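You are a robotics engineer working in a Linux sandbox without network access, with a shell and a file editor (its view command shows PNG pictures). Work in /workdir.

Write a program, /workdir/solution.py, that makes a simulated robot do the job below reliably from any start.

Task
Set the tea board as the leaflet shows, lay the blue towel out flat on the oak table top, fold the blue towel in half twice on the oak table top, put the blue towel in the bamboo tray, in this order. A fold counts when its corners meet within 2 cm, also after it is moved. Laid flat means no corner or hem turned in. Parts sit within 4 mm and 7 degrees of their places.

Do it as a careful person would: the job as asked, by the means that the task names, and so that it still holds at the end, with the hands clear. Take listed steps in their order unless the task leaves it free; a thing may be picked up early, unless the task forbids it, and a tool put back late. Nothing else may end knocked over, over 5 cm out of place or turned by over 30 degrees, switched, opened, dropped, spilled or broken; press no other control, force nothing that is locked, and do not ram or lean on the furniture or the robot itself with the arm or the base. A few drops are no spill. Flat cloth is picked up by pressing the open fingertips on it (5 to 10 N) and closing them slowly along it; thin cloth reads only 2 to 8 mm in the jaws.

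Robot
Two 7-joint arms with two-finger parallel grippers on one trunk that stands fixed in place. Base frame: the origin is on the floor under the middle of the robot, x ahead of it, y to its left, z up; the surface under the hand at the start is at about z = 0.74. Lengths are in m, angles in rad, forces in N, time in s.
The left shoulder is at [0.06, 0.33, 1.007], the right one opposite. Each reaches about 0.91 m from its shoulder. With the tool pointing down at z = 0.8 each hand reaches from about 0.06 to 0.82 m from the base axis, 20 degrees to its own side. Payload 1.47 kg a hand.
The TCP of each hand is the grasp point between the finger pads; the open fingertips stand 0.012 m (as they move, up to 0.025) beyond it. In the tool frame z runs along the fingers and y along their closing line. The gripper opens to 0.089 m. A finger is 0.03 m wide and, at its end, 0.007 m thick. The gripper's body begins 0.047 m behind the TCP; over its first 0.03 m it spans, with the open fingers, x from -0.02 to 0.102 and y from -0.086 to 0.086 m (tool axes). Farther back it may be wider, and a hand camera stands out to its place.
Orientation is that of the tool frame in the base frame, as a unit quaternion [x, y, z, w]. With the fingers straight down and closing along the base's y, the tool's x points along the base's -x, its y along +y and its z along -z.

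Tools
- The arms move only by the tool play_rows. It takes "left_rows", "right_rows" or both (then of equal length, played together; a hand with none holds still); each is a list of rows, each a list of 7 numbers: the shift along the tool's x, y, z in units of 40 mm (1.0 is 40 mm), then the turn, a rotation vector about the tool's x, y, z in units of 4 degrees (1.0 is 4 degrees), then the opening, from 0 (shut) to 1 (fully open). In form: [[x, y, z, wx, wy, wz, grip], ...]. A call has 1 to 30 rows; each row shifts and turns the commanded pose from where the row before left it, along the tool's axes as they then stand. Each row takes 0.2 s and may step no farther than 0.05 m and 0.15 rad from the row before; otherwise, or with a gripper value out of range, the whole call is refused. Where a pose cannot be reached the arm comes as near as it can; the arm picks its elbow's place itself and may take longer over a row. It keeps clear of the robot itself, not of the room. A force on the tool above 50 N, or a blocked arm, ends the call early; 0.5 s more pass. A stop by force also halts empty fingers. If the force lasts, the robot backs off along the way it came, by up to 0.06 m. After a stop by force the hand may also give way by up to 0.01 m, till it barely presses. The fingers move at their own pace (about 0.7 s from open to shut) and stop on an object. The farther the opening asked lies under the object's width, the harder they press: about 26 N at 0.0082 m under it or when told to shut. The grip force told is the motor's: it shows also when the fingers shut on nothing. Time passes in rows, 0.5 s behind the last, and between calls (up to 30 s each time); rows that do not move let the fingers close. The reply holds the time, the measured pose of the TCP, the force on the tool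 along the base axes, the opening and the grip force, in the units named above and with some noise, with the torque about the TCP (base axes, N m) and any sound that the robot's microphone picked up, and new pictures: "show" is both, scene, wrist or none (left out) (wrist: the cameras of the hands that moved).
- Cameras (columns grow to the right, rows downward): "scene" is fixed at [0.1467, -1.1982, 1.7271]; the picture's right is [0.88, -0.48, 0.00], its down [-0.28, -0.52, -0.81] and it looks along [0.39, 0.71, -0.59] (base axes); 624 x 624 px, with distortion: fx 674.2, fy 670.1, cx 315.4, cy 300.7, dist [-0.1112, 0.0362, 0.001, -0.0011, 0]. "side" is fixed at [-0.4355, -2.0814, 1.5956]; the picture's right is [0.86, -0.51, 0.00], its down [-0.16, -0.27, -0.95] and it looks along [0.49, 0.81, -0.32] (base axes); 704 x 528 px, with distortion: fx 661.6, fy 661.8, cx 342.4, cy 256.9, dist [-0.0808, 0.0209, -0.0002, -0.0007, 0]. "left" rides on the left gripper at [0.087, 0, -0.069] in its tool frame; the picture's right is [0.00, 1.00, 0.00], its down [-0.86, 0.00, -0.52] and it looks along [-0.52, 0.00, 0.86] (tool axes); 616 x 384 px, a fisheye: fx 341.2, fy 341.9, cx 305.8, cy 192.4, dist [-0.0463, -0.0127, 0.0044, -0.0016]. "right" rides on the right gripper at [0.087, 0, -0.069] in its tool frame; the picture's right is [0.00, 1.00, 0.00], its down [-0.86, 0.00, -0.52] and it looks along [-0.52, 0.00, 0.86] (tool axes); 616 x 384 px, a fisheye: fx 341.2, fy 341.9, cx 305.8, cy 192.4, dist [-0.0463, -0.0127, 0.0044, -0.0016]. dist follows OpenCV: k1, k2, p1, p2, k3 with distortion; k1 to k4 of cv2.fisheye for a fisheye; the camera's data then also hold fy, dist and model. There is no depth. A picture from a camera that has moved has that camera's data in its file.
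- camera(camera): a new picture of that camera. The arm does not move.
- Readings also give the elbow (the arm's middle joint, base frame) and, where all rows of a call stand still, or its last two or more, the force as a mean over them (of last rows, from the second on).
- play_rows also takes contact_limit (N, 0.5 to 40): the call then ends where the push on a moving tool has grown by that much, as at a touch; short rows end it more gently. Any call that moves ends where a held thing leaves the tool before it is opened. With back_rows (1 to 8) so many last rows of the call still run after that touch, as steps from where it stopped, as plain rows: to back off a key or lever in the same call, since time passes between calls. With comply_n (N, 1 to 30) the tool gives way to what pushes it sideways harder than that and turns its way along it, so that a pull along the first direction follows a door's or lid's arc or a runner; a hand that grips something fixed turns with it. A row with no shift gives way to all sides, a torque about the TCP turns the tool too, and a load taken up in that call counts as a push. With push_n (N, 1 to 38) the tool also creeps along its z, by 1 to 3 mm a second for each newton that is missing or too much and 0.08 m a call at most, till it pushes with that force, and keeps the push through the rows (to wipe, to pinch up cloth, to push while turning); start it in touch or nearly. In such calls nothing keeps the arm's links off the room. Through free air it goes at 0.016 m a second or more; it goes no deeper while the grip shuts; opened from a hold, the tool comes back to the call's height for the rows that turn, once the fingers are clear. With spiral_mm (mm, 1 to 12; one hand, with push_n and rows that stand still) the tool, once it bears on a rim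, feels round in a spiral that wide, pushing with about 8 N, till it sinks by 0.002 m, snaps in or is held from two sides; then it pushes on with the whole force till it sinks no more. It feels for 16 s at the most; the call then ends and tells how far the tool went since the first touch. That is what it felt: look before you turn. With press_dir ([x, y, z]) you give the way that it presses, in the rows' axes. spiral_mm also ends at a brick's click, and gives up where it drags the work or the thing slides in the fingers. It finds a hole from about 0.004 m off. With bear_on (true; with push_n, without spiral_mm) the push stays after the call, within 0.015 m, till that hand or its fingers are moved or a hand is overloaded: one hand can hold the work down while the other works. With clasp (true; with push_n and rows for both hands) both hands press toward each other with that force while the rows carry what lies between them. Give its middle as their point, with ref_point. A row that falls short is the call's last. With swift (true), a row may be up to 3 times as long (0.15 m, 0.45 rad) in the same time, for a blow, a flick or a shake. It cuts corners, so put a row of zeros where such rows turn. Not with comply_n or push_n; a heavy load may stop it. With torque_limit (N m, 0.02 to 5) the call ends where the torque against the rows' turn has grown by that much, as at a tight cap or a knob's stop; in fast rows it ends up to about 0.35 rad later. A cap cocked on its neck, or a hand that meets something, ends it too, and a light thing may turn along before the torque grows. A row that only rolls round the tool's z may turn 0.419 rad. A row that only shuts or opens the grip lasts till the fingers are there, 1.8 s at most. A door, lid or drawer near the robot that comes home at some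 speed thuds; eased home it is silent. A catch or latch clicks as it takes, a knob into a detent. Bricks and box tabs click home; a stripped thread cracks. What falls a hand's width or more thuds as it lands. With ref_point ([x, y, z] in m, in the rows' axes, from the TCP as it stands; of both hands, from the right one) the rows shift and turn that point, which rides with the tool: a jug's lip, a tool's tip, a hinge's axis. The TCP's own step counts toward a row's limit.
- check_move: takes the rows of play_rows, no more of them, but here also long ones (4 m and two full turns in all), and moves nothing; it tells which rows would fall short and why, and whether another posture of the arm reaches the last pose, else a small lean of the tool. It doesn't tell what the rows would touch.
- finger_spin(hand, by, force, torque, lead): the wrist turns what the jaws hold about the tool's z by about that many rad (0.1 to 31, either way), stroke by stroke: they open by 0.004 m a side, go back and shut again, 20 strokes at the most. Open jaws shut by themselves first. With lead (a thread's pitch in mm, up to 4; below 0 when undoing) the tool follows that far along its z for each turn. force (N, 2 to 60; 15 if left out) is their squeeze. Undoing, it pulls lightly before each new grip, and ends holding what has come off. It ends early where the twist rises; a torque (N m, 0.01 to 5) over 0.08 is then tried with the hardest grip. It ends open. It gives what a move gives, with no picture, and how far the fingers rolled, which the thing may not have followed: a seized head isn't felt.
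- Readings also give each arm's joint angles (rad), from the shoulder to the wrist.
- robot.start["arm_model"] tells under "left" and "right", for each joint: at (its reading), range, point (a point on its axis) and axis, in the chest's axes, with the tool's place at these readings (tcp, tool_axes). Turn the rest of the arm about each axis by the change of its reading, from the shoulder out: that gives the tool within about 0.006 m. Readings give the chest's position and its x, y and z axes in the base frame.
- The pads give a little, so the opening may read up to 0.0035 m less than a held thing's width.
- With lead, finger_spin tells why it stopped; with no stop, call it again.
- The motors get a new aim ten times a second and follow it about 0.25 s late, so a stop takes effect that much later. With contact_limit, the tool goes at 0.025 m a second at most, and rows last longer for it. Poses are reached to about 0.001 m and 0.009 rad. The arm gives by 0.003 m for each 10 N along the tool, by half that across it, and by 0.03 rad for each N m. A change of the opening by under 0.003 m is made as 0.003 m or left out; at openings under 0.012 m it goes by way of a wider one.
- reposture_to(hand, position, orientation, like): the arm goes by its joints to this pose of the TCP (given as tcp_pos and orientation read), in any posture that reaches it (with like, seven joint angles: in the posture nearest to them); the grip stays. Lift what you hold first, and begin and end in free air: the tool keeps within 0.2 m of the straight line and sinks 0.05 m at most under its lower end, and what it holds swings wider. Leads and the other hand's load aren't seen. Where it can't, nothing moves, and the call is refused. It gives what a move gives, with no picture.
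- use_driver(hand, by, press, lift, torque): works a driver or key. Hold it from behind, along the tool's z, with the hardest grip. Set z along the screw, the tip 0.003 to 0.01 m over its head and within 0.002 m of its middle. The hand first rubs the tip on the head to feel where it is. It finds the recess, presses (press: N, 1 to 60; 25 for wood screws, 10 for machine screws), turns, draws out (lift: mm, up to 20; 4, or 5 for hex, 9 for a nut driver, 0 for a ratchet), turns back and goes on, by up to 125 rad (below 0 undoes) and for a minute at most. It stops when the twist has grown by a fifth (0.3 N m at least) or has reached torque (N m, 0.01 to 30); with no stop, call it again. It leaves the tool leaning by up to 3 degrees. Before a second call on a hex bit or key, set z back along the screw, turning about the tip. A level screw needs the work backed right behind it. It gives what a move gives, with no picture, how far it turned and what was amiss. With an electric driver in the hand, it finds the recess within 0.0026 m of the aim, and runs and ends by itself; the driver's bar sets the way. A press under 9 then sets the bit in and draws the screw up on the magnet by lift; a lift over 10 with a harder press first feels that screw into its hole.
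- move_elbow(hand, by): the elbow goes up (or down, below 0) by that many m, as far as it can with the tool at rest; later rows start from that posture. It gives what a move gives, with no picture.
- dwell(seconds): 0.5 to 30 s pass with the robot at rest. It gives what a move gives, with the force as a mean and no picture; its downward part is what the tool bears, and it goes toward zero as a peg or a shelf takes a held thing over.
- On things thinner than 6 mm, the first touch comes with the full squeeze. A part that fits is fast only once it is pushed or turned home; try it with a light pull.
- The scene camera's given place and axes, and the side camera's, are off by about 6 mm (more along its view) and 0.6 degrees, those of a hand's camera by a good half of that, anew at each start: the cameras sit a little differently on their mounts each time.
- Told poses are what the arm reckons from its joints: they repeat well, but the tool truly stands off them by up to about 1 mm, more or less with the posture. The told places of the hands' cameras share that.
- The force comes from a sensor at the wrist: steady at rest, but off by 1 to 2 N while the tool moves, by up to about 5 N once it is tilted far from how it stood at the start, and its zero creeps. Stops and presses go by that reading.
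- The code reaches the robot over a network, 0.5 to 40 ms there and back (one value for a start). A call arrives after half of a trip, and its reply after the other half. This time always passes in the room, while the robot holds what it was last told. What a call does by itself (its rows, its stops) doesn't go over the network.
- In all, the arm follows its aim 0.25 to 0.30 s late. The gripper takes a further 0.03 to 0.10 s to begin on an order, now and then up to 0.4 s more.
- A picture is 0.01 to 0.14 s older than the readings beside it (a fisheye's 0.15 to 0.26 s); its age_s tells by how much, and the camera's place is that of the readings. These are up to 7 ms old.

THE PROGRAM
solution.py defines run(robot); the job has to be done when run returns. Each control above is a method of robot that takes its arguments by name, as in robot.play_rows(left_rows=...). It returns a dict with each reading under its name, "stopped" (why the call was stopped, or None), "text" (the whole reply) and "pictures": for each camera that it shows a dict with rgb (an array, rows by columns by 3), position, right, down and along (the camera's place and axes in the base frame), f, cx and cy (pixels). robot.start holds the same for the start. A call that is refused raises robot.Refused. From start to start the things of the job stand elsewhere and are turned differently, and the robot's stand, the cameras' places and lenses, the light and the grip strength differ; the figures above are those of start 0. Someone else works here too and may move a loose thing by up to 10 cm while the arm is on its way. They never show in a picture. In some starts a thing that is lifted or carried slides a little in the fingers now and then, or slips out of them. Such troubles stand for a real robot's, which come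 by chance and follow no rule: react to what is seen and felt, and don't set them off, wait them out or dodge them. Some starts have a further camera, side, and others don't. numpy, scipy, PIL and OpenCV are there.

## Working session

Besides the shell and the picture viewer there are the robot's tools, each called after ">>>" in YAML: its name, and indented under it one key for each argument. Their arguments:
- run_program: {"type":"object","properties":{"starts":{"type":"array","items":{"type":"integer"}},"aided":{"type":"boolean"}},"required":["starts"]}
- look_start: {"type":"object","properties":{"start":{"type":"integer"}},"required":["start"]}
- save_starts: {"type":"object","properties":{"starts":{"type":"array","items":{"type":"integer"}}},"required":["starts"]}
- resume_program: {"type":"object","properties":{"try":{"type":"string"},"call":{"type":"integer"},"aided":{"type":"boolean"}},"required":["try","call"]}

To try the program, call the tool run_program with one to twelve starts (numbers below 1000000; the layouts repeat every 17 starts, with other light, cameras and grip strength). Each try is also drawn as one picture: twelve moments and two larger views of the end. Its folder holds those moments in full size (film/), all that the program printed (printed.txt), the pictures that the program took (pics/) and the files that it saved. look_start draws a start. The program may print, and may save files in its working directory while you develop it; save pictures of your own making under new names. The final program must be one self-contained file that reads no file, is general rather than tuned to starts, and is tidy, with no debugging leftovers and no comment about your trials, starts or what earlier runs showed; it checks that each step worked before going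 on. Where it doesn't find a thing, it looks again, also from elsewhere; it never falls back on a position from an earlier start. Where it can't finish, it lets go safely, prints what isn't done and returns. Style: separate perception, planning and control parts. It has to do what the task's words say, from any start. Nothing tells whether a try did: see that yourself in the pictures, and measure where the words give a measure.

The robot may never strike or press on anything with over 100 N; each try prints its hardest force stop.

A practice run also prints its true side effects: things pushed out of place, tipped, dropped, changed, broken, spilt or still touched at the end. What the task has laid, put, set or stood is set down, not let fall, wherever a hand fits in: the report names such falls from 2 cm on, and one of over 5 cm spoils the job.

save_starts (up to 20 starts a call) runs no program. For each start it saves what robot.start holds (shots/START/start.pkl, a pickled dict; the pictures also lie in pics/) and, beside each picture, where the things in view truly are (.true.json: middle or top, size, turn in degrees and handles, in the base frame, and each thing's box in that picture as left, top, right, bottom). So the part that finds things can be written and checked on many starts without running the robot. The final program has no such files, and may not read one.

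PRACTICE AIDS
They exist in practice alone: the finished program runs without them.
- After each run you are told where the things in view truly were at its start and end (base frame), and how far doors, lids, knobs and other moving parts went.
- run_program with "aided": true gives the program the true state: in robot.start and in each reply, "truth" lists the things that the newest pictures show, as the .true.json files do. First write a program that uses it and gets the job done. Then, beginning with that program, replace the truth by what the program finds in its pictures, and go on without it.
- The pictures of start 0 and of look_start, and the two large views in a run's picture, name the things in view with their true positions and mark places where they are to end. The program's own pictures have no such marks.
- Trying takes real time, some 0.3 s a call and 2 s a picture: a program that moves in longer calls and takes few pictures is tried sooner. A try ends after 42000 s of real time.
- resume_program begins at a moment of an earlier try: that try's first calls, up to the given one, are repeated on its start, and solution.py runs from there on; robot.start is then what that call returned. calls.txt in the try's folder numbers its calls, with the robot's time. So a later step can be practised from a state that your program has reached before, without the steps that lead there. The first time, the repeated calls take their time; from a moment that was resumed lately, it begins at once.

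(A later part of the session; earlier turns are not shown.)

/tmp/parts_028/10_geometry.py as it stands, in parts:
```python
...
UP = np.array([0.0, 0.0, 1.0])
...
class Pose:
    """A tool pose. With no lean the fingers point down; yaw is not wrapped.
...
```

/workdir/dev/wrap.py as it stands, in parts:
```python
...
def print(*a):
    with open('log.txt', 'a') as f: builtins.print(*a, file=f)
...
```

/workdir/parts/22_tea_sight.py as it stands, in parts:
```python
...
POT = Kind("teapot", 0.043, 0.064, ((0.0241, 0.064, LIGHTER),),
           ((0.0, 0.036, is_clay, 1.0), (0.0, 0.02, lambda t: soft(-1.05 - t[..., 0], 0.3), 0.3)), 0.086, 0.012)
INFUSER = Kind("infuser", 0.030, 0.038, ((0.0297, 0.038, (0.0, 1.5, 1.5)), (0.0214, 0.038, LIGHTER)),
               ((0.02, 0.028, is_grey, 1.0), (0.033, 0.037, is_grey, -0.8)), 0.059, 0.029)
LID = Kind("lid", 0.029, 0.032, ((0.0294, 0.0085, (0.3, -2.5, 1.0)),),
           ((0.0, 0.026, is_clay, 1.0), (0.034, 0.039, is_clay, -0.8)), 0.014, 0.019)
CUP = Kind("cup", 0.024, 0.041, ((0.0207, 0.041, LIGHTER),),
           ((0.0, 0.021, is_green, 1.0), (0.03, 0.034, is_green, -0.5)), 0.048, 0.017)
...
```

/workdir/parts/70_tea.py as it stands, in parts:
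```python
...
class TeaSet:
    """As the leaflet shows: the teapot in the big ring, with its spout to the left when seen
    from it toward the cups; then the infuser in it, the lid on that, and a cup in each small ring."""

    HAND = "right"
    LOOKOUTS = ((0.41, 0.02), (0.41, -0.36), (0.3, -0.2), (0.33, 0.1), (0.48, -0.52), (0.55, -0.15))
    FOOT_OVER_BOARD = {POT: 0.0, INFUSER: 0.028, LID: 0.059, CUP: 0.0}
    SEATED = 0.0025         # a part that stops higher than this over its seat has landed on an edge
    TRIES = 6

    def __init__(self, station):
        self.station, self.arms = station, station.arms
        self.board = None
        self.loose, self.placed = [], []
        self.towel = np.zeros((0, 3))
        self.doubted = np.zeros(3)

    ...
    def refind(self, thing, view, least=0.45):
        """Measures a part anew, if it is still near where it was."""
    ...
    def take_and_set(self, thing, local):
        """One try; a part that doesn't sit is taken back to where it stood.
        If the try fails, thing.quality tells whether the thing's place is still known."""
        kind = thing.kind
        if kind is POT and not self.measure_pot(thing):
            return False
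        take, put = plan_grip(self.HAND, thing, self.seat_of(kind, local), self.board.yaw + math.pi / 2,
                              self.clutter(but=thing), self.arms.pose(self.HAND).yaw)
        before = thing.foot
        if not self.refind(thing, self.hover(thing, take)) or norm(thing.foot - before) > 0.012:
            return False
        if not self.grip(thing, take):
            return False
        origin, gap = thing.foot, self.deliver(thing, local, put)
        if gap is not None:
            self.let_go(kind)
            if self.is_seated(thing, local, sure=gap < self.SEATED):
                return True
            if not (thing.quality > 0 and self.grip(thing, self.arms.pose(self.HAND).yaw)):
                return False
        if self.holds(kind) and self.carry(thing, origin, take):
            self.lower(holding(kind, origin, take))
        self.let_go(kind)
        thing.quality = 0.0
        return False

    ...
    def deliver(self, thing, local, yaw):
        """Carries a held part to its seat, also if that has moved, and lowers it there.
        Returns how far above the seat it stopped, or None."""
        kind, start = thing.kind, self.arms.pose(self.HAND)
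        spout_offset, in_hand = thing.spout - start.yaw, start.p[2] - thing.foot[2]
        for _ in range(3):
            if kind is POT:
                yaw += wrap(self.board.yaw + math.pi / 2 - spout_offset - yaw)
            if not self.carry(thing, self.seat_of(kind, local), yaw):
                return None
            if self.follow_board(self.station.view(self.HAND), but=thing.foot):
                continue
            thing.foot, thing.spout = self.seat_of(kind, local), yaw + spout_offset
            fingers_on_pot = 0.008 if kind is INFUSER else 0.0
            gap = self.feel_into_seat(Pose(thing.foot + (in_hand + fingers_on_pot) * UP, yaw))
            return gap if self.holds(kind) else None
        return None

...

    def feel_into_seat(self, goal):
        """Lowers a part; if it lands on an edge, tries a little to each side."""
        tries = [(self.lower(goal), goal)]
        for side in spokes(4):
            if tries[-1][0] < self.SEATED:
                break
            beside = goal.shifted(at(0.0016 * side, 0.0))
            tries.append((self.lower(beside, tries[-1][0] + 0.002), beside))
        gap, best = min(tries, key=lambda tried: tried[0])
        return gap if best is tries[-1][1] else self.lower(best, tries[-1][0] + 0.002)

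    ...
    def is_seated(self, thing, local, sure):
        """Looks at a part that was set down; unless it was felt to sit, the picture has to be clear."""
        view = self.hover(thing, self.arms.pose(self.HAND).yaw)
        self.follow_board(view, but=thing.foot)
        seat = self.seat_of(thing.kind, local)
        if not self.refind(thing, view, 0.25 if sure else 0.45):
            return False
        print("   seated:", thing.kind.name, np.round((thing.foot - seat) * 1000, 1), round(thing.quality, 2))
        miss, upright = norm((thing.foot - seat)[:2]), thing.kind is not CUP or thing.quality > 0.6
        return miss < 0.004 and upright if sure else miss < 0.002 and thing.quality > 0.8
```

```bash
cd /workdir; grep -h "seated: lid" runs/04[5]_start*/log.txt runs/03[2389]_start*/log.txt | awk '{print $NF}' | sort -n | tr '\n' ' '; echo; grep -h "seated: lid" runs/04[5]_start*/log.txt; cat dev/wrap.py; cat dev/exp34.py
```

```text
0.35 0.42 0.44 0.46 0.48 0.48 0.48 0.48 0.5 0.5 0.52 0.52 0.54 0.54 0.54 0.54 0.54 0.54 0.56 0.56 0.56 0.56 0.58 0.58 0.58 0.58 0.58 0.6 0.6 0.6 0.6 0.6 0.6 0.62 0.62 0.62 0.65 0.65 0.65 0.67 0.67 0.67 0.67 0.67 0.69 0.69 0.69 0.71 0.73 0.73 0.75 0.75 0.75 0.77 0.77 0.79 0.81 0.88 0.88 0.9 
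   seated: lid [-0.7  1.   0. ] 0.42
   seated: lid [0.1 0.1 0. ] 0.56
   seated: lid [ 0.1 -0.4  0. ] 0.77
   seated: lid [-0.4 -1.2  0. ] 0.62
   seated: lid [-0.5 -0.5  0. ] 0.48
   seated: lid [-0.1  0.8  0. ] 0.54
   seated: lid [-0.6  1.3  0. ] 0.62
   seated: lid [0.4 0.4 0. ] 0.6
   seated: lid [ 0.1 -0.2  0. ] 0.44
   seated: lid [2.2 0.2 0. ] 0.73
   seated: lid [-0.8  0.6  0. ] 0.52
   seated: lid [-0.4 -0.5  0. ] 0.54

import os, time, json, pickle, glob as _glob, traceback, builtins
T0 = time.time()
START = int(os.getcwd().split('start')[-1].split('_')[0]) if 'start' in os.getcwd() else -1
np.set_printoptions(suppress=True, precision=4, linewidth=200)
def print(*a):
    with open('log.txt', 'a') as f: builtins.print(*a, file=f)
class Spy:
    def __init__(s, robot):
        s.r = robot; s.start = robot.start; s.Refused = robot.Refused; s.n = 0; s.last = robot.start; s.truth = robot.start.get('truth'); s.station = None; s.cloth = False
    def __getattr__(s, name):
        def call(**kw):
            s.n += 1
            try: r = getattr(s.r, name)(**kw)
            except s.Refused as e:
                print('REFUSED', s.n, name, e); raise
            if r.get('truth'): s.truth = r['truth']
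            who = [f.name for f in traceback.extract_stack()[:-1] if f.name not in ('call', 'play', 'move', 'go', '<module>', 'run', '<listcomp>')][-3:]
            if name == 'camera' and kw['camera'] in ('scene', 'side'):
                pass
            elif name == 'camera':
                f = sorted(_glob.glob('pics/*.png'))[-1]
                h = kw['camera']
                json.dump({'opening': s.last.get(h + '_opening'), 'tcp': s.last.get(h + '_tcp_pos'), 'quat': s.last.get(h + '_orientation'), 'truth': r.get('truth'), 'who': who, 'call': s.n,
                           'mount': list(s.station.mounts[h]) if s.station and h in s.station.mounts else None, 'z': s.station.z if s.station else 0.74}, open(f[:-4] + '.meta', 'w'))
                with open('trace.txt', 'a') as o: o.write('%d camera %s %s\n' % (s.n, f, '/'.join(who)))
            elif 'time' in r:
                s.last = r
                line = '%d t=%.1f real=%.0f %s %s' % (s.n, r['time'], time.time() - T0, '/'.join(who), (r['stopped'] or '')[:110])
                for h in ('left', 'right'):
                    if h + '_rows' in kw or kw.get('hand') == h:
                        line += ' | %s %s F%s op%.4f M%s ff%.0f q %s' % (h[0], r[h + '_tcp_pos'], r[h + '_force'], r[h + '_opening'], r[h + '_moment'], r[h + '_finger_force'], ' '.join('%.1f' % q for q in r[h + '_joint angles']))
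                extra = [l for l in r['text'].split('\n') if not l.startswith(('left_', 'right_', 'chest', 'time', 'left joints', 'right joints', 'stopped'))]
                if extra and name != 'move_elbow': line += ' !! ' + ' '.join(extra)[:200]
                t = s.towel()
                if t and s.cloth: line += '\n        towel %s open %.2f top %.3f' % (t['own_corners'], t['lies_open'], t['top_z'])
                with open('trace.txt', 'a') as o: o.write(line + '\n')
            return r
        return call
    def towel(s):
        for t in s.truth or []:
            if 'towel' in t['name']: return t
def tea_errors(truth):
    get = lambda n: [t for t in truth if t['name'] == n]
    if not get('tea board'): return 'no board'
    b = get('tea board')[0]; B = Board(at(b['centre'][:2], 0.74), math.radians(b['yaw'])); out = []
    for n in ('clay teapot', 'tea infuser', 'teapot lid'):
        for t in get(n): out.append('%s %.1f z%.3f t%s' % (n[-3:], 1000 * norm(np.array(t['centre'][:2]) - B.point(POT_SEAT)[:2]), t['foot_top_z'][0], t['tilt']) + (' yaw%d' % np.degrees(wrap(math.radians(t['yaw'] - b['yaw']))) if 'clay' in n else ''))
    for t in get('tea cup'): out.append('cup %.1f z%.3f t%s' % (1000 * min(norm(np.array(t['centre'][:2]) - B.point(s)[:2]) for s in CUP_SEATS), t['foot_top_z'][0], t['tilt']))
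    return ' | '.join(out)
def save_state(towel, spy):
    st, tea = towel.station, towel.tea
    os.makedirs('state', exist_ok=True)
    pickle.dump({'mounts': st.mounts, 'top': st.table.top, 'seen': st.table.seen, 'oak': st.table.oak, 'other': st.table.other, 'fold': towel.fold, 'open_side': towel.open_side, 'yaw': dict(st.arms.yaw), 'grip': dict(st.arms.grip), 'board': (tea.board.middle, tea.board.yaw),
                 'placed': [(t.kind.name, t.foot, t.spout) for t in tea.placed], 'tray': towel.tray and (towel.tray.middle, towel.tray.yaw), 'place': towel.place,
                 'last': {k: v for k, v in spy.last.items() if k not in ('pictures', 'truth')}}, open('state/%d.pkl' % spy.n, 'wb'))
def load_state(path, spy):
    d = pickle.load(open(path, 'rb')); spy.start = spy.last = {**d['last'], **{k: v for k, v in spy.start.items() if k != 'stopped'}}
    st = Station(spy); spy.station = st; tea = TeaSet(st)
    st.mounts = d['mounts']; st.table.top, st.table.seen = d['top'], d['seen']; st.arms.yaw, st.arms.grip = d['yaw'], d['grip']
    tea.board = Board(*d['board']); tea.placed = [Thing({k.name: k for k in (POT, INFUSER, LID, CUP)}[n], f, 1.0, s) for n, f, s in d['placed']]
    towel = Towel(st, tea); towel.tray = d['tray'] and Tray(*d['tray']); towel.place = d['place']
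    st.table.oak, st.table.other = d.get('oak', d['top'] * 1.0), d.get('other', (d['seen'] & ~d['top']) * 1.0); towel.fold = d.get('fold', 0.0); towel.open_side = d.get('open_side', 0.0)
    return st, tea, towel
def towel_text(spy):
    t = spy.towel()
    if not t: return 'no truth'
    C = np.array(t['own_corners']); d = lambda i, j: 1000 * norm(C[i] - C[j])
    return 'open %.2f top %.3f  d01 %.0f d12 %.0f d23 %.0f d30 %.0f d02 %.0f d13 %.0f %s' % (t['lies_open'], t['top_z'], d(0, 1), d(1, 2), d(2, 3), d(3, 0), d(0, 2), d(1, 3), C.round(3).tolist())
def snap(st, hand, tag):
    st.view(hand); print('   SNAP', tag, sorted(_glob.glob('pics/*.png'))[-1], st.arms.opening(hand), towel_text(st.robot))
def watch(towel, spy):
    look, take, H = towel.look, towel.take, towel.hands
    def looked(*a):
        look(*a); c = towel.cloth; save_state(towel, spy); F = c.frame
        print('LOOK call %d t %.0f real %.0f area %.2f whole %d open %d flat %d %s |' % (spy.n, spy.last['time'], time.time() - T0, c.area / SIDE ** 2, c.whole, c.is_open(), c.is_flat(),
              'sides %s gaps %s rag %.0f' % (np.round(F.sides * 1000).astype(int), np.round(F.gaps * 1000).astype(int), F.ragged * 1000) if F else ''), towel_text(spy))
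    def taken(grasp):
        text = {h: (k.point.round(3).tolist(), round(math.degrees(k.way)), round(float(grasp.yaws[h]), 2)) for h, k in grasp.holds.items()}
        ok = take(grasp)
        print('  TAKE', ok, 'turn %.2f merit %.3f' % (grasp.turn, grasp.merit), text)
        return ok
    def logged(obj, name, text):
        f = getattr(obj, name)
        def g(*a, **kw):
            r = f(*a, **kw); print('   ', name, r, text(*a)); return r
        setattr(obj, name, g)
    towel.look, towel.take = looked, taken
    ops = lambda *a: '%s call %d' % ({h: towel.arms.opening(h) for h in H.hands}, spy.n)
    logged(H, 'smooth', lambda g: '%s %s' % ({h: (k.point.round(3).tolist(), round(math.degrees(k.way))) for h, k in g.holds.items()}, towel_text(spy)))
    logged(H, 'hang', lambda lay, *a: 'lay %s way %d merit %.3f lean %.2f %s' % (lay.middle.round(3), math.degrees(lay.way), lay.merit, getattr(lay, 'first_lean', 0), towel_text(spy)))
    logged(H, 'lay_down', lambda *a: towel_text(spy))
    logged(H, 'draw', lambda *a: towel_text(spy))
    logged(H, 'smooth_hem', lambda g: '%s %s' % ({h: (k.point.round(3).tolist(), round(math.degrees(k.way))) for h, k in g.holds.items()}, towel_text(spy)))
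    for name in ('pinch', 'scoop', 'nip'): logged(H, name, ops)
    logged(towel, 'still_there', lambda *a: '')
    logged(towel, 'come_to_scoop', lambda h, f: str(f))
    logged(H, 'turn_over', lambda *a: towel_text(spy))
def worst(spy, pairs=False):
    t = spy.towel()
    if not t: return -1
    C = np.array(t['own_corners']); D = 1000 * np.linalg.norm(C[:, None] - C, axis=-1)
    return round(min(max(D[0, 1], D[2, 3]), max(D[1, 2], D[0, 3])) if pairs else D.max(), 1)
def close_up(towel, point, tag, distance=0.14, tilt=-0.35, out=None):
    """dev: the right (or left) camera looks at a point from the side that out names"""
    st = towel.station; best = None
    for hand in SHOULDER:
        for turn in (0, 0.4, -0.4, 0.8, -0.8):
            for k in (-1, 0, 1):
                yaw = wrap(out + math.pi + turn) + 2 * math.pi * k
                pose = looking_at(at(point, towel.z + 0.005), distance, yaw, tilt)
                if allowed_yaw(hand, pose.p, yaw) == yaw and 0.3 < arm_stretch(hand, pose) < 0.62 and hand_room(pose, MAX_OPENING, towel.around.clutter) > 0.008:
                    cost = abs(turn) + 0.3 * (hand == 'left') + 0.02 * abs(yaw - st.arms.pose(hand).yaw)
                    if best is None or cost < best[0]: best = (cost, hand, pose)
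    if best is None: return print('   no close-up', tag)
    _, hand, pose = best
    if best[0] > 0.25: print('   close-up compromise', tag, hand, round(best[0], 2))
    st.travel({hand: pose, OTHER[hand]: st.home(OTHER[hand], 0.22)}, {hand: MAX_OPENING}, rest=2, ceiling=0.15); snap(st, hand, tag)
BUDGET = 5300
ARC = Flip.ARC
VARIANTS = [(ARC, (-0.7, -0.6, -0.45, -0.2, 0.15, 0.5, 0.7)), (ARC + ARC[-1:], (-0.7, -0.7, -0.6, -0.45, -0.2, 0.1, 0.1, 0.7))]
def probes(towel, spy, c, d):
    st, A, z, hand = towel.station, towel.arms, towel.z, 'right'
    yaws = [y for y in angle_of(d) + math.pi / 2 + math.pi * np.arange(-3, 3) if allowed_yaw(hand, at(c, z), y) == y]
    yaw = min(yaws, key=lambda y: abs(y - A.pose(hand).yaw))
    pose = lambda s, h: tips_pose(at(c + s * d, z + h), yaw, (0.0, 0.0))
    if hand_room(pose(-0.02, 0), 0.0, towel.around.clutter) < 0.003 or arm_stretch(hand, pose(0.05, 0)) > 0.63: return print('   no probe')
    st.travel({hand: pose(-0.02, 0.05), 'left': st.home('left', 0.22)}, {hand: 0.0}, rest=1, ceiling=0.15)
    out = []; last = -0.02
    for s in (-0.02, 0.005, 0.022, 0.055):
        A.go(hand, pose(last, 0.035), pose(s, 0.035), pose(s, 0.011), speed=0.08, opening=0.0); last = s
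        A.jaws({hand: 0.0}, rows=9, push_n=5)
        out.append('%.2f/%.1f/%s' % (1000 * (towel.hands.tips(hand)[2] - z), A.force(hand)[2], (1000 * A.pose(hand).lean).round().astype(int).tolist()))
        if s == 0.022: print('   pressed', towel_text(spy))
    A.go(hand, pose(last, 0.05), speed=0.08)
    print('PROBE', c.round(4).tolist(), round(angle_of(d), 3), ' '.join(out), 'D', worst(spy), towel_text(spy))
def run(robot):
    spy = Spy(robot); st = Station(spy); spy.station = st
    tea = TeaSet(st); mock = 'mock' in os.getcwd()
    try:
        if mock: MOCK_TEA(tea)
        else: tea.run()
        print('RESULT', tea_errors(spy.truth), 'real', time.time() - T0)
        spy.cloth = True
        towel = Towel(st, tea); H = towel.hands; S = {'n': 0}
        def turn_over(flip):
            poses = [tips_pose(place + H.z * UP, flip.yaw, lean) for place, lean in zip(*flip.arc())]
            ok = H.arms.go(H.hands[0], *poses[:5], speed=0.1); print('    arc5', H.middle().round(3), towel_text(spy))
            ok = ok and H.arms.go(H.hands[0], *poses[5:-1], speed=0.1); print('    arc6', H.middle().round(3), towel_text(spy))
            return ok and H.arms.go(H.hands[0], poses[-1], speed=0.1, rest=1) and H.holding() == H.hands
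        H.turn_over = turn_over
        watch(towel, spy)
        look, lay_anew = towel.look, towel.lay_anew
        def limited(*a):
            if time.time() - T0 > BUDGET + 900 * (towel.stage in ('1', '2', '3')): raise Unfinished('time')
            return look(*a)
        towel.look = limited
        def anew(*a):
            S['n'] += 1; print('LAY', S['n'], 'v'); return lay_anew(*a)
        towel.lay_anew = anew
        H.seen = lambda tag: print('    ' + tag, {h: towel.arms.opening(h) for h in H.hands}, towel_text(spy))
        def after(name, tag):
            f = getattr(H, name)
            def g(*a, **kw):
                r = f(*a, **kw)
                if towel.stage in ('1', '2', '3'): [snap(st, h, towel.stage + tag) for h in H.hands]
                return r
            setattr(H, name, g)
        towel.stage = ''
        for name in ('pinch', 'hang', 'lay_down', 'scoop', 'turn_over', 'nip', 'draw'): after(name, name)
        def step(name, stage, tag, size):
            f = getattr(towel, name)
            def g():
                if stage == '1':
                    print('SPREAD call', spy.n, towel_text(spy))
                if stage == '2':
                    S['k'] = S.get('k', START // 17 + START) + 1; Flip.ARC, Flip.LEANS = VARIANTS[S['k'] % 2]; print('VARIANT', S['k'] % 2)
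                towel.stage = stage; ok = f(); towel.stage = ''
                print(tag, ok, worst(spy, stage == '1'), 'call', spy.n, 'misfit %.1f' % (1000 * towel.cloth.misfit(size, SIDE / 2)), towel_text(spy))
                t, cloth = spy.towel(), towel.cloth
                if stage != '1' and t and cloth.area < 0.4 * SIDE ** 2 and cloth.frame and worst(spy) < 50:
                    C = np.median(np.array(t['own_corners'])[:, :2], 0); e = cloth.frame.corners; i = np.argmin(np.linalg.norm(e - C, axis=1)); c = e[i]
                    sides = [unit(e[i - 1] - c), unit(e[(i + 1) % 4] - c)]; d = unit(sum(sides)); out = angle_of(-d)
                    print('CORNER', stage, c.round(4).tolist(), round(angle_of(d), 3), 'expected', round(wrap(towel.open_side - out), 2), e.round(4).tolist())
                    m = c + 0.03 * d; st.travel({'right': looking_at(at(m, st.z), 0.2, angle_of(m - SHOULDER['right'][:2]) - math.pi, 0.6)}, rest=2); snap(st, 'right', stage + 'top')
                    close_up(towel, c, stage + 'corner', 0.13, -0.45 if stage == '2' else -0.3, out)
                    if stage == '2':
                        for k, side in enumerate(sides):
                            close_up(towel, c + 0.04 * side, stage + ('tail' if abs(side[0]) > 0.7 else 'side'), 0.15, -0.4, angle_of(-sides[1 - k]))
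                        probes(towel, spy, c, d)
                    close_up(towel, c, stage + 'back', 0.17, -0.15, out + math.pi)
                    if stage == '2': towel.look(0.006)
                return ok or (stage == '2' and 0 < worst(spy) < 30) or (stage == '1' and 0 < worst(spy, True) < 15)
            setattr(towel, name, g)
        step('fold_once', '1', 'FOLD1', SIDE); step('fold_again', '2', 'FOLD2', SIDE / 2); step('stow', '3', 'STOWED', SIDE / 2)
        while True:
            towel.run(); print('DONE real', time.time() - T0)
            if mock or time.time() - T0 > BUDGET - 1200: break
            towel.loosen()
    except Exception as e:
        print(traceback.format_exc() if not isinstance(e, Unfinished) else ''); print('FAILED', repr(e))
    print('real', time.time() - T0)
```

```bash
cd /workdir; python3 - <<'E'
import re
p='parts/70_tea.py'; s=open(p).read()
s=s.replace("""    SEATED = 0.0025         # a part that stops higher than this over its seat has landed on an edge
""","""    SEATED = {POT: 0.0025, INFUSER: 0.005, LID: 0.0045, CUP: 0.0025}    # a part that stops higher has landed on an edge
""")
s=s.replace("sure=gap < self.SEATED)","sure=gap < self.SEATED[kind])")
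s=s.replace("gap = self.feel_into_seat(Pose(thing.foot + (in_hand + fingers_on_pot) * UP, yaw))","gap = self.feel_into_seat(kind, Pose(thing.foot + (in_hand + fingers_on_pot) * UP, yaw))")
s=s.replace("def feel_into_seat(self, goal):","def feel_into_seat(self, kind, goal):")
s=s.replace("if tries[-1][0] < self.SEATED:","if tries[-1][0] < self.SEATED[kind]:")
s=s.replace('''        """Looks at a part that was set down; unless it was felt to sit, the picture has to be clear."""
''','''        """Looks at a part that was set down; unless it was felt to sit, it has to be right in the middle,
        and clear to see. The lid never is, as it is of the pot's colour."""
''')
s=s.replace("if not self.refind(thing, view, 0.25 if sure else 0.45):","if not self.refind(thing, view, 0.25 if sure or thing.kind is LID else 0.45):")
s=s.replace("miss < 0.002 and thing.quality > 0.8","miss < 0.002 and (thing.quality > 0.8 or thing.kind is LID)")
open(p,'w').write(s)
E
for s in 2184 2220 2238; do echo == $s; grep -E "^(LOOK|LAY|FOLD|  TAKE|    smooth|FAILED)" runs/045_start$s/log.txt | cut -c1-150 | sed -e 's/d01.*//' -e 's/call //' -e 's/whole 1//' | awk '{ if ($1=="smooth"||$1=="smooth_hem") print "   ", $1; else print }' | cut -c1-130 | head -70; done
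```

```text
== 2184
LOOK 124 t 196 real 757 area 0.23  open 0 flat 0  | open 0.24 top 0.801  
LAY 1 v
LOOK 129 t 210 real 809 area 0.23  open 0 flat 0  | open 0.24 top 0.801  
  TAKE False turn 0.02 merit 0.007 {'right': ([0.409, -0.056], 105, -2.88), 'left': ([0.412, 0.103], -64, 3.6)}
LAY 2 v
  TAKE True turn 0.01 merit 0.030 {'right': ([0.407, -0.052], 104, -2.9)}
LOOK 144 t 243 real 1177 area 0.24  open 0 flat 0  | open 0.23 top 0.795  
LAY 3 v
  TAKE True turn 0.40 merit -0.001 {'right': ([0.342, -0.371], 106, -6.01), 'left': ([0.431, -0.233], -135, 2.35)}
LOOK 166 t 302 real 1795 area 0.50  open 0 flat 0  | open 0.48 top 0.783  
LAY 4 v
  TAKE True turn -0.76 merit 0.028 {'right': ([0.605, -0.192], 71, -0.34), 'left': ([0.449, -0.029], 19, 5.05)}
LOOK 184 t 343 real 2195 area 0.78  open 0 flat 0 sides [226 327 336 230] gaps [ 2 41 13 55] rag 37 | open 0.76 top 0.772  
LAY 5 v
  TAKE True turn 0.41 merit 0.030 {'right': ([0.403, -0.215], 155, -2.0), 'left': ([0.498, 0.007], -200, 4.36)}
LOOK 199 t 378 real 2465 area 0.49  open 0 flat 0 sides [194 202 348 176] gaps [26  2 61  5] rag 32 | open 0.49 top 0.772  
LAY 6 v
  TAKE True turn -1.40 merit 0.029 {'right': ([0.524, 0.02], 259, -3.33), 'left': ([0.292, 0.06], -108, 2.83)}
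LOOK 217 t 422 real 2825 area 0.49  open 0 flat 0  | open 0.49 top 0.775  
LAY 7 v
  TAKE True turn 1.33 merit 0.030 {'right': ([0.47, -0.027], -44, -2.34)}
LOOK 233 t 457 real 3068 area 0.47  open 0 flat 0  | open 0.47 top 0.773  
LAY 8 v
  TAKE True turn 0.05 merit 0.028 {'right': ([0.318, -0.244], 11, -4.53), 'left': ([0.329, -0.031], -31, 4.16)}
LOOK 252 t 503 real 3545 area 0.49  open 0 flat 0  | open 0.49 top 0.774  
LAY 9 v
  TAKE True turn 0.79 merit 0.019 {'right': ([0.294, -0.233], 133, -5.53), 'left': ([0.42, -0.109], -231, 3.82)}
LOOK 270 t 549 real 3994 area 0.85  open 0 flat 0 sides [253 273 306 273] gaps [13 39  1 15] rag 30 | open 0.84 top 0.766  
LAY 10 v
  TAKE True turn -0.10 merit 0.029 {'right': ([0.415, -0.124], -23, -5.11), 'left': ([0.393, 0.09], 2, 4.75)}
LOOK 289 t 602 real 4392 area 0.88  open 0 flat 0 sides [261 288 264 292] gaps [ 2 31  2  2] rag 24 | open 0.86 top 0.766  
LAY 11 v
  TAKE True turn -1.52 merit 0.026 {'right': ([0.497, 0.095], -89, -3.12), 'left': ([0.261, 0.107], -95, 3.06)}
LOOK 307 t 645 real 4760 area 0.91  open 0 flat 0 sides [275 286 270 294] gaps [ 2 17 10  4] rag 14 | open 0.90 top 0.756  
LAY 12 v
  TAKE True turn -0.03 merit 0.027 {'right': ([0.392, -0.146], 1, -4.69), 'left': ([0.386, 0.065], 1, 4.74)}
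LOOK 325 t 690 real 5152 area 0.93  open 1 flat 0 sides [278 291 272 293] gaps [0 2 5 2] rag 6 | open 0.92 top 0.753  
LAY 13 v
  TAKE True turn 0.00 merit 0.030 {'right': ([0.54, -0.16], 182, -1.53), 'left': ([0.541, 0.069], -182, 4.67)}
FAILED Unfinished('time')
== 2220
LOOK 157 t 237 real 980 area 0.32  open 0 flat 0  | open 0.34 top 0.800  
LAY 1 v
  TAKE True turn 0.51 merit 0.004 {'right': ([0.347, 0.035], -2, -1.61), 'left': ([0.44, 0.202], -52, 3.8)}
LOOK 176 t 284 real 1379 area 0.98  open 0 flat 0 sides [300 291 283 298] gaps [ 8  4  1 32] rag 23 | open 0.96 top 0.756  
    smooth_hem
LOOK 183 t 298 real 1444 area 0.99  open 0 flat 0 sides [302 291 293 294] gaps [10  4  2 34] rag 25 | open 0.97 top 0.755  
    smooth
LOOK 190 t 321 real 1602 area 0.96  open 0 flat 0 sides [277 291 297 296] gaps [ 6  4  1 36] rag 25 | open 0.95 top 0.756  
    smooth_hem
LOOK 197 t 334 real 1652 area 0.97  open 0 flat 0 sides [279 292 296 296] gaps [ 7  5  2 35] rag 25 | open 0.95 top 0.756  
    smooth_hem
LOOK 204 t 348 real 1707 area 0.97  open 0 flat 0 sides [281 292 296 296] gaps [ 8  4  2 35] rag 25 | open 0.95 top 0.756  
    smooth
LOOK 211 t 363 real 1801 area 0.91  open 0 flat 0 sides [248 291 288 298] gaps [ 1  4  1 26] rag 17 | open 0.90 top 0.755  
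LAY 2 v
  TAKE True turn 0.08 merit 0.029 {'right': ([0.466, -0.102], 176, -1.65), 'left': ([0.487, 0.146], -187, 4.59)}
LOOK 229 t 402 real 2103 area 0.99  open 0 flat 0 sides [297 292 292 294] gaps [31  1  4  2] rag 21 | open 0.98 top 0.754  
    smooth
LOOK 236 t 422 real 2216 area 1.00  open 0 flat 0 sides [298 291 293 296] gaps [29  2  5  2] rag 20 | open 0.99 top 0.752  
LAY 3 v
  TAKE True turn -0.03 merit 0.014 {'right': ([0.637, -0.073], 178, -1.6), 'left': ([0.629, 0.177], -180, 4.71)}
LOOK 256 t 468 real 2522 area 0.99  open 0 flat 0 sides [297 290 290 293] gaps [25  2  5  3] rag 18 | open 0.98 top 0.756  
    smooth
LOOK 263 t 484 real 2595 area 0.99  open 1 flat 0 sides [296 290 293 295] gaps [23  2  7  1] rag 16 | open 0.99 top 0.752  
LAY 4 v
  TAKE True turn 0.02 merit 0.013 {'right': ([0.638, -0.066], 180, -1.58), 'left': ([0.644, 0.181], -183, 4.65)}
LOOK 283 t 526 real 2867 area 0.99  open 0 flat 0 sides [290 291 295 298] gaps [ 2  5  3 24] rag 17 | open 0.97 top 0.754  
    smooth
LOOK 290 t 542 real 2931 area 0.99  open 1 flat 0 sides [296 290 292 295] gaps [23  2  6  2] rag 16 | open 0.98 top 0.753  
LAY 5 v
  TAKE True turn 0.02 merit 0.029 {'right': ([0.628, -0.059], 180, -1.58), 'left': ([0.632, 0.188], -184, 4.65)}
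LOOK 308 t 586 real 3265 area 0.98  open 0 flat 0 sides [299 287 288 295] gaps [26  2  3  2] rag 18 | open 0.98 top 0.755  
    smooth
LOOK 315 t 602 real 3352 area 0.99  open 1 flat 0 sides [296 288 295 296] gaps [23  1  5  1] rag 16 | open 0.97 top 0.754  
LAY 6 v
  TAKE True turn 0.02 merit 0.018 {'right': ([0.636, -0.067], 180, -1.57), 'left': ([0.642, 0.181], -178, 4.74)}
LOOK 333 t 643 real 3732 area 0.89  open 0 flat 0 sides [289 282 298 246] gaps [ 0  1  3 21] rag 17 | open 0.87 top 0.757  
LAY 7 v
  TAKE True turn 0.00 merit 0.030 {'right': ([0.289, -0.099], -8, -1.7), 'left': ([0.289, 0.147], 8, 4.85)}
LOOK 351 t 687 real 4101 area 0.90  open 0 flat 0 sides [292 281 299 248] gaps [ 0  2  2 22] rag 19 | open 0.89 top 0.757  
LAY 8 v
  TAKE True turn 1.50 merit 0.029 {'right': ([0.293, -0.1], 97, -3.02), 'left': ([0.534, -0.082], -265, 3.23)}
LOOK 369 t 724 real 4402 area 0.97  open 0 flat 0 sides [293 285 290 298] gaps [ 6  1  2 25] rag 19 | open 0.96 top 0.757  
    smooth
LOOK 376 t 741 real 4499 area 0.98  open 1 flat 0 sides [293 286 291 297] gaps [ 7  1  3 11] rag 8 | open 0.97 top 0.760  
LAY 9 v
  TAKE True turn -1.02 merit 0.029 {'right': ([0.64, -0.086], 82, -0.14)}
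LOOK 393 t 780 real 4784 area 0.37  open 0 flat 0  | open 0.37 top 0.786  
LAY 10 v
  TAKE True turn 0.40 merit 0.028 {'right': ([0.383, -0.197], 139, -5.43), 'left': ([0.482, -0.011], -126, 2.51)}
LOOK 412 t 830 real 5286 area 0.47  open 0 flat 0  | open 0.45 top 0.772  
LAY 11 v
  TAKE True turn 0.72 merit 0.015 {'right': ([0.498, -0.015], -41, -2.29), 'left': ([0.636, 0.142], -46, 3.9)}
FAILED Unfinished('time')
== 2238
LOOK 124 t 173 real 665 area 0.24  open 0 flat 0  | open 0.26 top 0.802  
LAY 1 v
  TAKE True turn 0.25 merit 0.005 {'right': ([0.39, -0.009], 85, -3.23), 'left': ([0.43, 0.15], -58, 0.56)}
LOOK 143 t 221 real 1209 area 0.73  open 0 flat 0 sides [222 241 285 266] gaps [ 2  6  2 19] rag 12 | open 0.73 top 0.776  
LAY 2 v
  TAKE True turn 0.25 merit 0.027 {'right': ([0.419, -0.1], 162, -5.02), 'left': ([0.482, 0.082], -198, 4.4)}
LOOK 161 t 264 real 1656 area 0.83  open 0 flat 0 sides [287 241 281 261] gaps [ 5  1  2 13] rag 10 | open 0.81 top 0.771  
LAY 3 v
  TAKE True turn 0.12 merit 0.029 {'right': ([0.33, -0.08], -6, -4.81), 'left': ([0.354, 0.12], -9, 4.56)}
LOOK 179 t 312 real 2133 area 0.83  open 0 flat 0 sides [285 242 281 268] gaps [20  2  4  2] rag 15 | open 0.82 top 0.763  
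LAY 4 v
  TAKE True turn -0.13 merit 0.029 {'right': ([0.462, -0.068], 177, -4.76), 'left': ([0.471, 0.132], -180, 4.71)}
LOOK 197 t 357 real 2535 area 0.83  open 0 flat 0 sides [286 247 280 255] gaps [6 1 6 8] rag 11 | open 0.81 top 0.756  
LAY 5 v
  TAKE True turn 0.16 merit 0.029 {'right': ([0.345, -0.071], -7, -4.84), 'left': ([0.377, 0.129], -11, 4.53)}
LOOK 215 t 403 real 2884 area 0.85  open 0 flat 0 sides [262 294 248 282] gaps [7 4 3 4] rag 5 | open 0.85 top 0.757  
LAY 6 v
  TAKE True turn -0.04 merit 0.029 {'right': ([0.49, -0.048], 187, -4.59), 'left': ([0.483, 0.156], -180, 4.71)}
LOOK 233 t 442 real 3183 area 0.62  open 0 flat 0  | open 0.61 top 0.766  
LAY 7 v
  TAKE True turn 1.88 merit 0.028 {'left': ([0.228, 0.127], -16, 1.3)}
LOOK 252 t 490 real 3577 area 0.32  open 0 flat 0  | open 0.33 top 0.781  
LAY 8 v
  TAKE True turn 0.44 merit 0.029 {'right': ([0.267, -0.175], -42, -2.31), 'left': ([0.374, 0.051], -27, 4.25)}
LOOK 270 t 533 real 4037 area 0.46  open 0 flat 0  | open 0.44 top 0.785  
LAY 9 v
  TAKE True turn 0.70 merit 0.008 {'right': ([0.245, -0.109], 154, -2.02), 'left': ([0.38, 0.051], 131, 3.85)}
LOOK 290 t 575 real 4435 area 0.75  open 0 flat 0 sides [245 222 300 251] gaps [19  1 16 11] rag 66 | open 0.73 top 0.769  
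LAY 10 v
  TAKE True turn -0.22 merit 0.028 {'right': ([0.408, -0.06], 23, -4.31), 'left': ([0.364, 0.134], 4, 4.78)}
LOOK 308 t 618 real 4823 area 0.88  open 0 flat 0 sides [267 296 271 274] gaps [ 7  0  7 17] rag 15 | open 0.85 top 0.762  
LAY 11 v
  TAKE True turn 0.01 merit 0.029 {'right': ([0.476, -0.101], 184, -1.5), 'left': ([0.478, 0.149], -180, 4.71)}
LOOK 326 t 658 real 5198 area 0.96  open 1 flat 0 sides [279 291 297 290] gaps [ 6  1  7 14] rag 10 | open 0.94 top 0.756  
    smooth_hem
LOOK 333 t 671 real 5284 area 0.94  open 1 flat 0 sides [289 281 287 300] gaps [14  8 21 12] rag 16 | open 0.92 top 0.757  
    smooth
FAILED Unfinished('time')
```

```bash
cd /workdir; cat dev/states.py; cat dev/mont.py; for s in 2040 2094 2148; do echo == $s; grep -E "^(LOOK|FOLD|STOW|DONE|  TAKE|    smooth|FAILED)" runs/045_start$s/log.txt | cut -c1-150 | sed -e 's/d01.*//' -e 's/call //' -e 's/whole 1//' -e 's/merit.*//' | awk '{ if ($1=="smooth"||$1=="smooth_hem") print "   ", $1; else print }' | cut -c1-130 | head -70; done
```

```text
exec(open('/workdir/dev/lib.py').read())
def ortho(f, m, half=0.21, res=0.0018):
    v = load(f); t = [t for t in m['truth'] or [] if 'towel' in t['name']]
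    n = int(2 * half / res); a = half - np.arange(n) * res
    if t: t = t[0]; C = np.array(t['own_corners']); c = np.array(t['centre'][:2])
    else:
        C = np.zeros((0, 3)); c = Cloth(v, .74, v.place[:2]).middle
    g = c + np.stack(np.meshgrid(a, a, indexing='ij'), -1)     # x up, y left
    im = v.sample(at(g, 0.742), v.rgb)[0][..., ::-1].astype(np.uint8).copy()
    px = lambda p: (int(round((half - (p[1] - c[1])) / res)), int(round((half - (p[0] - c[0])) / res)))
    for i, p in enumerate(v.slide_to(C, 0.742)):
        cv2.circle(im, px(p), 3, (0, 0, 255), 1); cv2.putText(im, str(i), (px(p)[0] + 4, px(p)[1]), 0, 0.4, (0, 255, 255), 1)
    cv2.putText(im, '%s %d %.2f' % (f.split('start')[1].split('/')[0], m['call'], t['lies_open'] if t else 0), (2, 12), 0, 0.4, (255, 255, 255), 1)
    return im, px, v
def looks(run):
    L = [(f, m) for f, m in metas(run) if 'look' in m['who']]
    return [(f, m) for (f, m), nx in zip(L, L[1:] + [None]) if nx is None or nx[1]['call'] - m['call'] > 3]
def takes(run):
    import re
    out, call = {}, None
    for l in open(f'/workdir/runs/{run}/log.txt'):
        if l.startswith('LOOK'): call = int(l.split()[2])
        if l.startswith('  TAKE'): out[call] = (l.split()[1] == 'True', eval(l[l.index('{'):l.rindex('}') + 1]))
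    return out
if __name__ == '__main__':
    ims = []
    for s in sys.argv[2:]:
        run = f'{sys.argv[1]}_start{s}'; T = takes(run)
        for f, m in looks(run):
            im, px, _ = ortho(f, m)
            if m['call'] in T:
                ok, holds = T[m['call']]
                for h, (p, d, *_) in holds.items():
                    p = np.array(p); w = heading(math.radians(d))
                    cv2.line(im, px(p - .012 * w), px(p + .036 * w), (0, 255, 0) if ok else (0, 0, 255), 1); cv2.putText(im, h[0], px(p - .022 * w), 0, .4, (0, 255, 0), 1)
            ims.append(im)
        ims += [ims[0] * 0] * (-len(ims) % 8)
    cv2.imwrite('/tmp/a.png', np.vstack([np.hstack(ims[i:i + 8]) for i in range(0, len(ims), 8)]))
import cv2,numpy as np,sys
def mont(paths,out,cols=3,w=616,h=384):
    ims=[]
    for p in paths:
        i=cv2.imread(p) if isinstance(p,str) else p
        s=min(w/i.shape[1],h/i.shape[0]); i=cv2.resize(i,None,fx=s,fy=s,interpolation=cv2.INTER_CUBIC if s>1 else cv2.INTER_AREA)
        c=np.zeros((h,w,3),np.uint8); c[:i.shape[0],:i.shape[1]]=i[:h,:w]
        if isinstance(p,str): cv2.putText(c,p.split('/')[-1][:-4],(4,14),0,0.5,(0,255,255),1)
        ims.append(c)
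    while len(ims)%cols: ims.append(np.zeros_like(ims[0]))
    cv2.imwrite(out,np.vstack([np.hstack(ims[i:i+cols]) for i in range(0,len(ims),cols)]))
if __name__=='__main__':
    mont(sys.argv[4:],'/tmp/a.png',int(sys.argv[1]),int(sys.argv[2]),int(sys.argv[3]))
== 2040
LOOK 132 t 213 real 808 area 0.29  open 0 flat 0  | open 0.29 top 0.800  
  TAKE True turn 0.26 
LOOK 151 t 260 real 1368 area 0.71  open 0 flat 0 sides [251 237 290 221] gaps [29  6  6 18] rag 26 | open 0.70 top 0.780  
  TAKE True turn -1.09 
LOOK 171 t 305 real 1780 area 0.97  open 1 flat 0 sides [286 290 293 284] gaps [4 5 2 7] rag 10 | open 0.95 top 0.754  
  TAKE True turn -0.01 
LOOK 189 t 348 real 2147 area 0.99  open 1 flat 1 sides [286 295 294 296] gaps [3 1 2 5] rag 4 | open 0.98 top 0.752  
  TAKE True turn 0.03 
LOOK 208 t 380 real 2407 area 0.51  open 0 flat 0 sides [144 303 148 296] gaps [7 2 2 4] rag 7 | open 0.49 top 0.782  
FOLD1 True 15.3 208 misfit 7.8 open 0.49 top 0.782  
LOOK 223 t 411 real 2571 area 0.25  open 0 flat 0 sides [155 149 143 144] gaps [ 5 10  1  3] rag 7 | open 0.27 top 0.760  
FOLD2 True 22.2 223 misfit 7.7 open 0.27 top 0.760  
LOOK 245 t 458 real 2773 area 0.26  open 0 flat 0 sides [155 149 144 145] gaps [6 7 1 3] rag 5 | open 0.27 top 0.757  
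LOOK 257 t 482 real 2940 area 0.27  open 0 flat 0 sides [159 152 161 141] gaps [4 4 6 2] rag 4 | open 0.28 top 0.765  
STOWED False 35.9 257 misfit 13.6 open 0.28 top 0.765  
  TAKE True turn 0.23 
LOOK 282 t 538 real 3279 area 0.32  open 0 flat 0  | open 0.33 top 0.778  
  TAKE True turn 0.64 
LOOK 300 t 580 real 3761 area 0.41  open 0 flat 0  | open 0.40 top 0.772  
  TAKE True turn -0.41 
LOOK 318 t 633 real 4318 area 0.45  open 0 flat 0 sides [125 263 159 301] gaps [ 5 30  4 11] rag 24 | open 0.44 top 0.770  
  TAKE True turn -0.00 
LOOK 336 t 675 real 4730 area 0.47  open 0 flat 0 sides [142 283 138 304] gaps [ 6 18 10  5] rag 18 | open 0.46 top 0.761  
  TAKE True turn -0.70 
LOOK 352 t 710 real 5009 area 0.43  open 0 flat 0  | open 0.42 top 0.777  
  TAKE True turn 1.12 
FAILED Unfinished('time')
== 2094
LOOK 121 t 186 real 693 area 0.24  open 0 flat 0  | open 0.24 top 0.795  
  TAKE True turn -0.37 
LOOK 139 t 245 real 1362 area 0.49  open 0 flat 0  | open 0.48 top 0.788  
  TAKE True turn 1.12 
LOOK 157 t 288 real 1741 area 0.98  open 1 flat 1 sides [292 286 288 299] gaps [6 6 1 5] rag 7 | open 0.97 top 0.751  
  TAKE True turn 0.03 
LOOK 176 t 317 real 1993 area 0.52  open 0 flat 0 sides [144 304 150 299] gaps [2 1 2 2] rag 3 | open 0.50 top 0.775  
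FOLD1 True 9.2 176 misfit 8.6 open 0.50 top 0.775  
LOOK 191 t 346 real 2189 area 0.26  open 0 flat 0 sides [150 150 150 151] gaps [8 2 3 5] rag 5 | open 0.25 top 0.759  
FOLD2 True 19.3 191 misfit 3.2 open 0.25 top 0.759  
LOOK 214 t 398 real 2401 area 0.26  open 0 flat 0 sides [148 150 150 150] gaps [7 1 3 4] rag 5 | open 0.26 top 0.759  
LOOK 227 t 424 real 2565 area 0.26  open 0 flat 0 sides [150 146 150 147] gaps [5 6 2 2] rag 4 | open 0.26 top 0.761  
STOWED True 14.5 227 misfit 2.6 open 0.26 top 0.761  
DONE real 2589.3166329860687
  TAKE True turn -0.04 
LOOK 252 t 484 real 2947 area 0.43  open 0 flat 0 sides [146 313 149 237] gaps [ 5  8 22  3] rag 14 | open 0.43 top 0.771  
LOOK 254 t 486 real 2955 area 0.43  open 0 flat 0 sides [145 314 150 237] gaps [ 3  7 23  3] rag 14 | open 0.43 top 0.771  
  TAKE True turn 0.66 
LOOK 272 t 532 real 3358 area 0.50  open 0 flat 0 sides [304 139 294 154] gaps [11 11  1  6] rag 11 | open 0.50 top 0.770  
  TAKE True turn -0.19 
LOOK 290 t 572 real 3830 area 0.46  open 0 flat 0 sides [301 123 298 138] gaps [4 3 5 2] rag 4 | open 0.46 top 0.759  
  TAKE True turn 0.02 
LOOK 308 t 611 real 4212 area 0.50  open 0 flat 0 sides [142 295 150 305] gaps [17  5  1  6] rag 13 | open 0.50 top 0.755  
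  TAKE True turn -3.55 
LOOK 325 t 651 real 4525 area 0.42  open 0 flat 0  | open 0.42 top 0.774  
  TAKE True turn 1.21 
LOOK 347 t 701 real 4927 area 0.39  open 0 flat 0  | open 0.39 top 0.767  
  TAKE True turn 1.03 
FAILED Unfinished('time')
== 2148
LOOK 120 t 177 real 623 area 0.23  open 0 flat 0  | open 0.24 top 0.789  
  TAKE True turn -0.39 
LOOK 139 t 224 real 1173 area 0.35  open 0 flat 0  | open 0.35 top 0.785  
  TAKE True turn -0.57 
LOOK 157 t 266 real 1516 area 0.67  open 0 flat 0 sides [215 278 261 207] gaps [14  2 22 12] rag 35 | open 0.67 top 0.765  
  TAKE True turn 0.18 
LOOK 175 t 307 real 1854 area 0.72  open 0 flat 0  | open 0.72 top 0.762  
  TAKE True turn 1.21 
LOOK 195 t 348 real 2168 area 0.96  open 0 flat 0 sides [287 290 298 274] gaps [ 1 13  5  7] rag 23 | open 0.94 top 0.760  
    smooth_hem
LOOK 202 t 361 real 2222 area 0.98  open 0 flat 0 sides [298 286 294 283] gaps [ 4 13  1  6] rag 18 | open 0.95 top 0.758  
    smooth
LOOK 209 t 378 real 2325 area 1.00  open 0 flat 0 sides [307 293 291 284] gaps [7 6 1 2] rag 19 | open 0.98 top 0.754  
  TAKE True turn 0.17 
LOOK 227 t 420 real 2622 area 0.98 whole 0 open 0 flat 0 sides [296 283 289 298] gaps [5 6 2 7] rag 10 | open 0.98 top 0.754  
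  TAKE True turn 0.04 
LOOK 245 t 460 real 2893 area 0.99  open 1 flat 0 sides [296 294 293 285] gaps [6 3 4 2] rag 9 | open 0.97 top 0.753  
    smooth_hem
LOOK 252 t 473 real 2943 area 1.00  open 1 flat 1 sides [296 289 291 296] gaps [6 2 3 3] rag 4 | open 0.97 top 0.751  
  TAKE True turn -0.00 
LOOK 271 t 501 real 3166 area 0.52  open 0 flat 0 sides [145 300 153 293] gaps [1 0 1 1] rag 6 | open 0.48 top 0.769  
FOLD1 True 8.6 271 misfit 5.2 open 0.48 top 0.769  
LOOK 283 t 526 real 3291 area 0.51  open 0 flat 0 sides [143 294 152 293] gaps [1 1 1 2] rag 8 | open 0.49 top 0.768  
LOOK 295 t 547 real 3415 area 0.51  open 0 flat 0 sides [145 292 151 295] gaps [1 1 0 1] rag 6 | open 0.49 top 0.767  
LOOK 307 t 569 real 3535 area 0.50  open 0 flat 0 sides [144 286 150 291] gaps [1 1 1 2] rag 6 | open 0.48 top 0.767  
FOLD2 False 289.4 307 misfit 143.2 open 0.48 top 0.767  
  TAKE True turn 0.11 
LOOK 324 t 604 real 3813 area 0.39  open 0 flat 0  | open 0.41 top 0.766  
  TAKE True turn 0.26 
LOOK 342 t 641 real 4157 area 0.41  open 0 flat 0  | open 0.41 top 0.763  
  TAKE True turn -0.50 
LOOK 360 t 686 real 4580 area 0.72  open 0 flat 0 sides [283 269 231 209] gaps [26 11 11 13] rag 55 | open 0.72 top 0.767  
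  TAKE True turn 0.08 
LOOK 379 t 735 real 4938 area 0.92  open 0 flat 0 sides [262 287 292 293] gaps [ 3 12  3 10] rag 9 | open 0.90 top 0.759  
  TAKE True turn 0.18 
LOOK 399 t 771 real 5275 area 0.95  open 1 flat 0 sides [286 282 279 300] gaps [ 6 19  1 13] rag 14 | open 0.92 top 0.757  
    smooth_hem
FAILED Unfinished('time')
```

```bash
cd /workdir; python3 dev/states.py 045 2184 2238 2040 2094; python3 -c "
import cv2; i=cv2.imread('/tmp/a.png'); print(i.shape)"
```

```text
(1864, 1864, 3)
```

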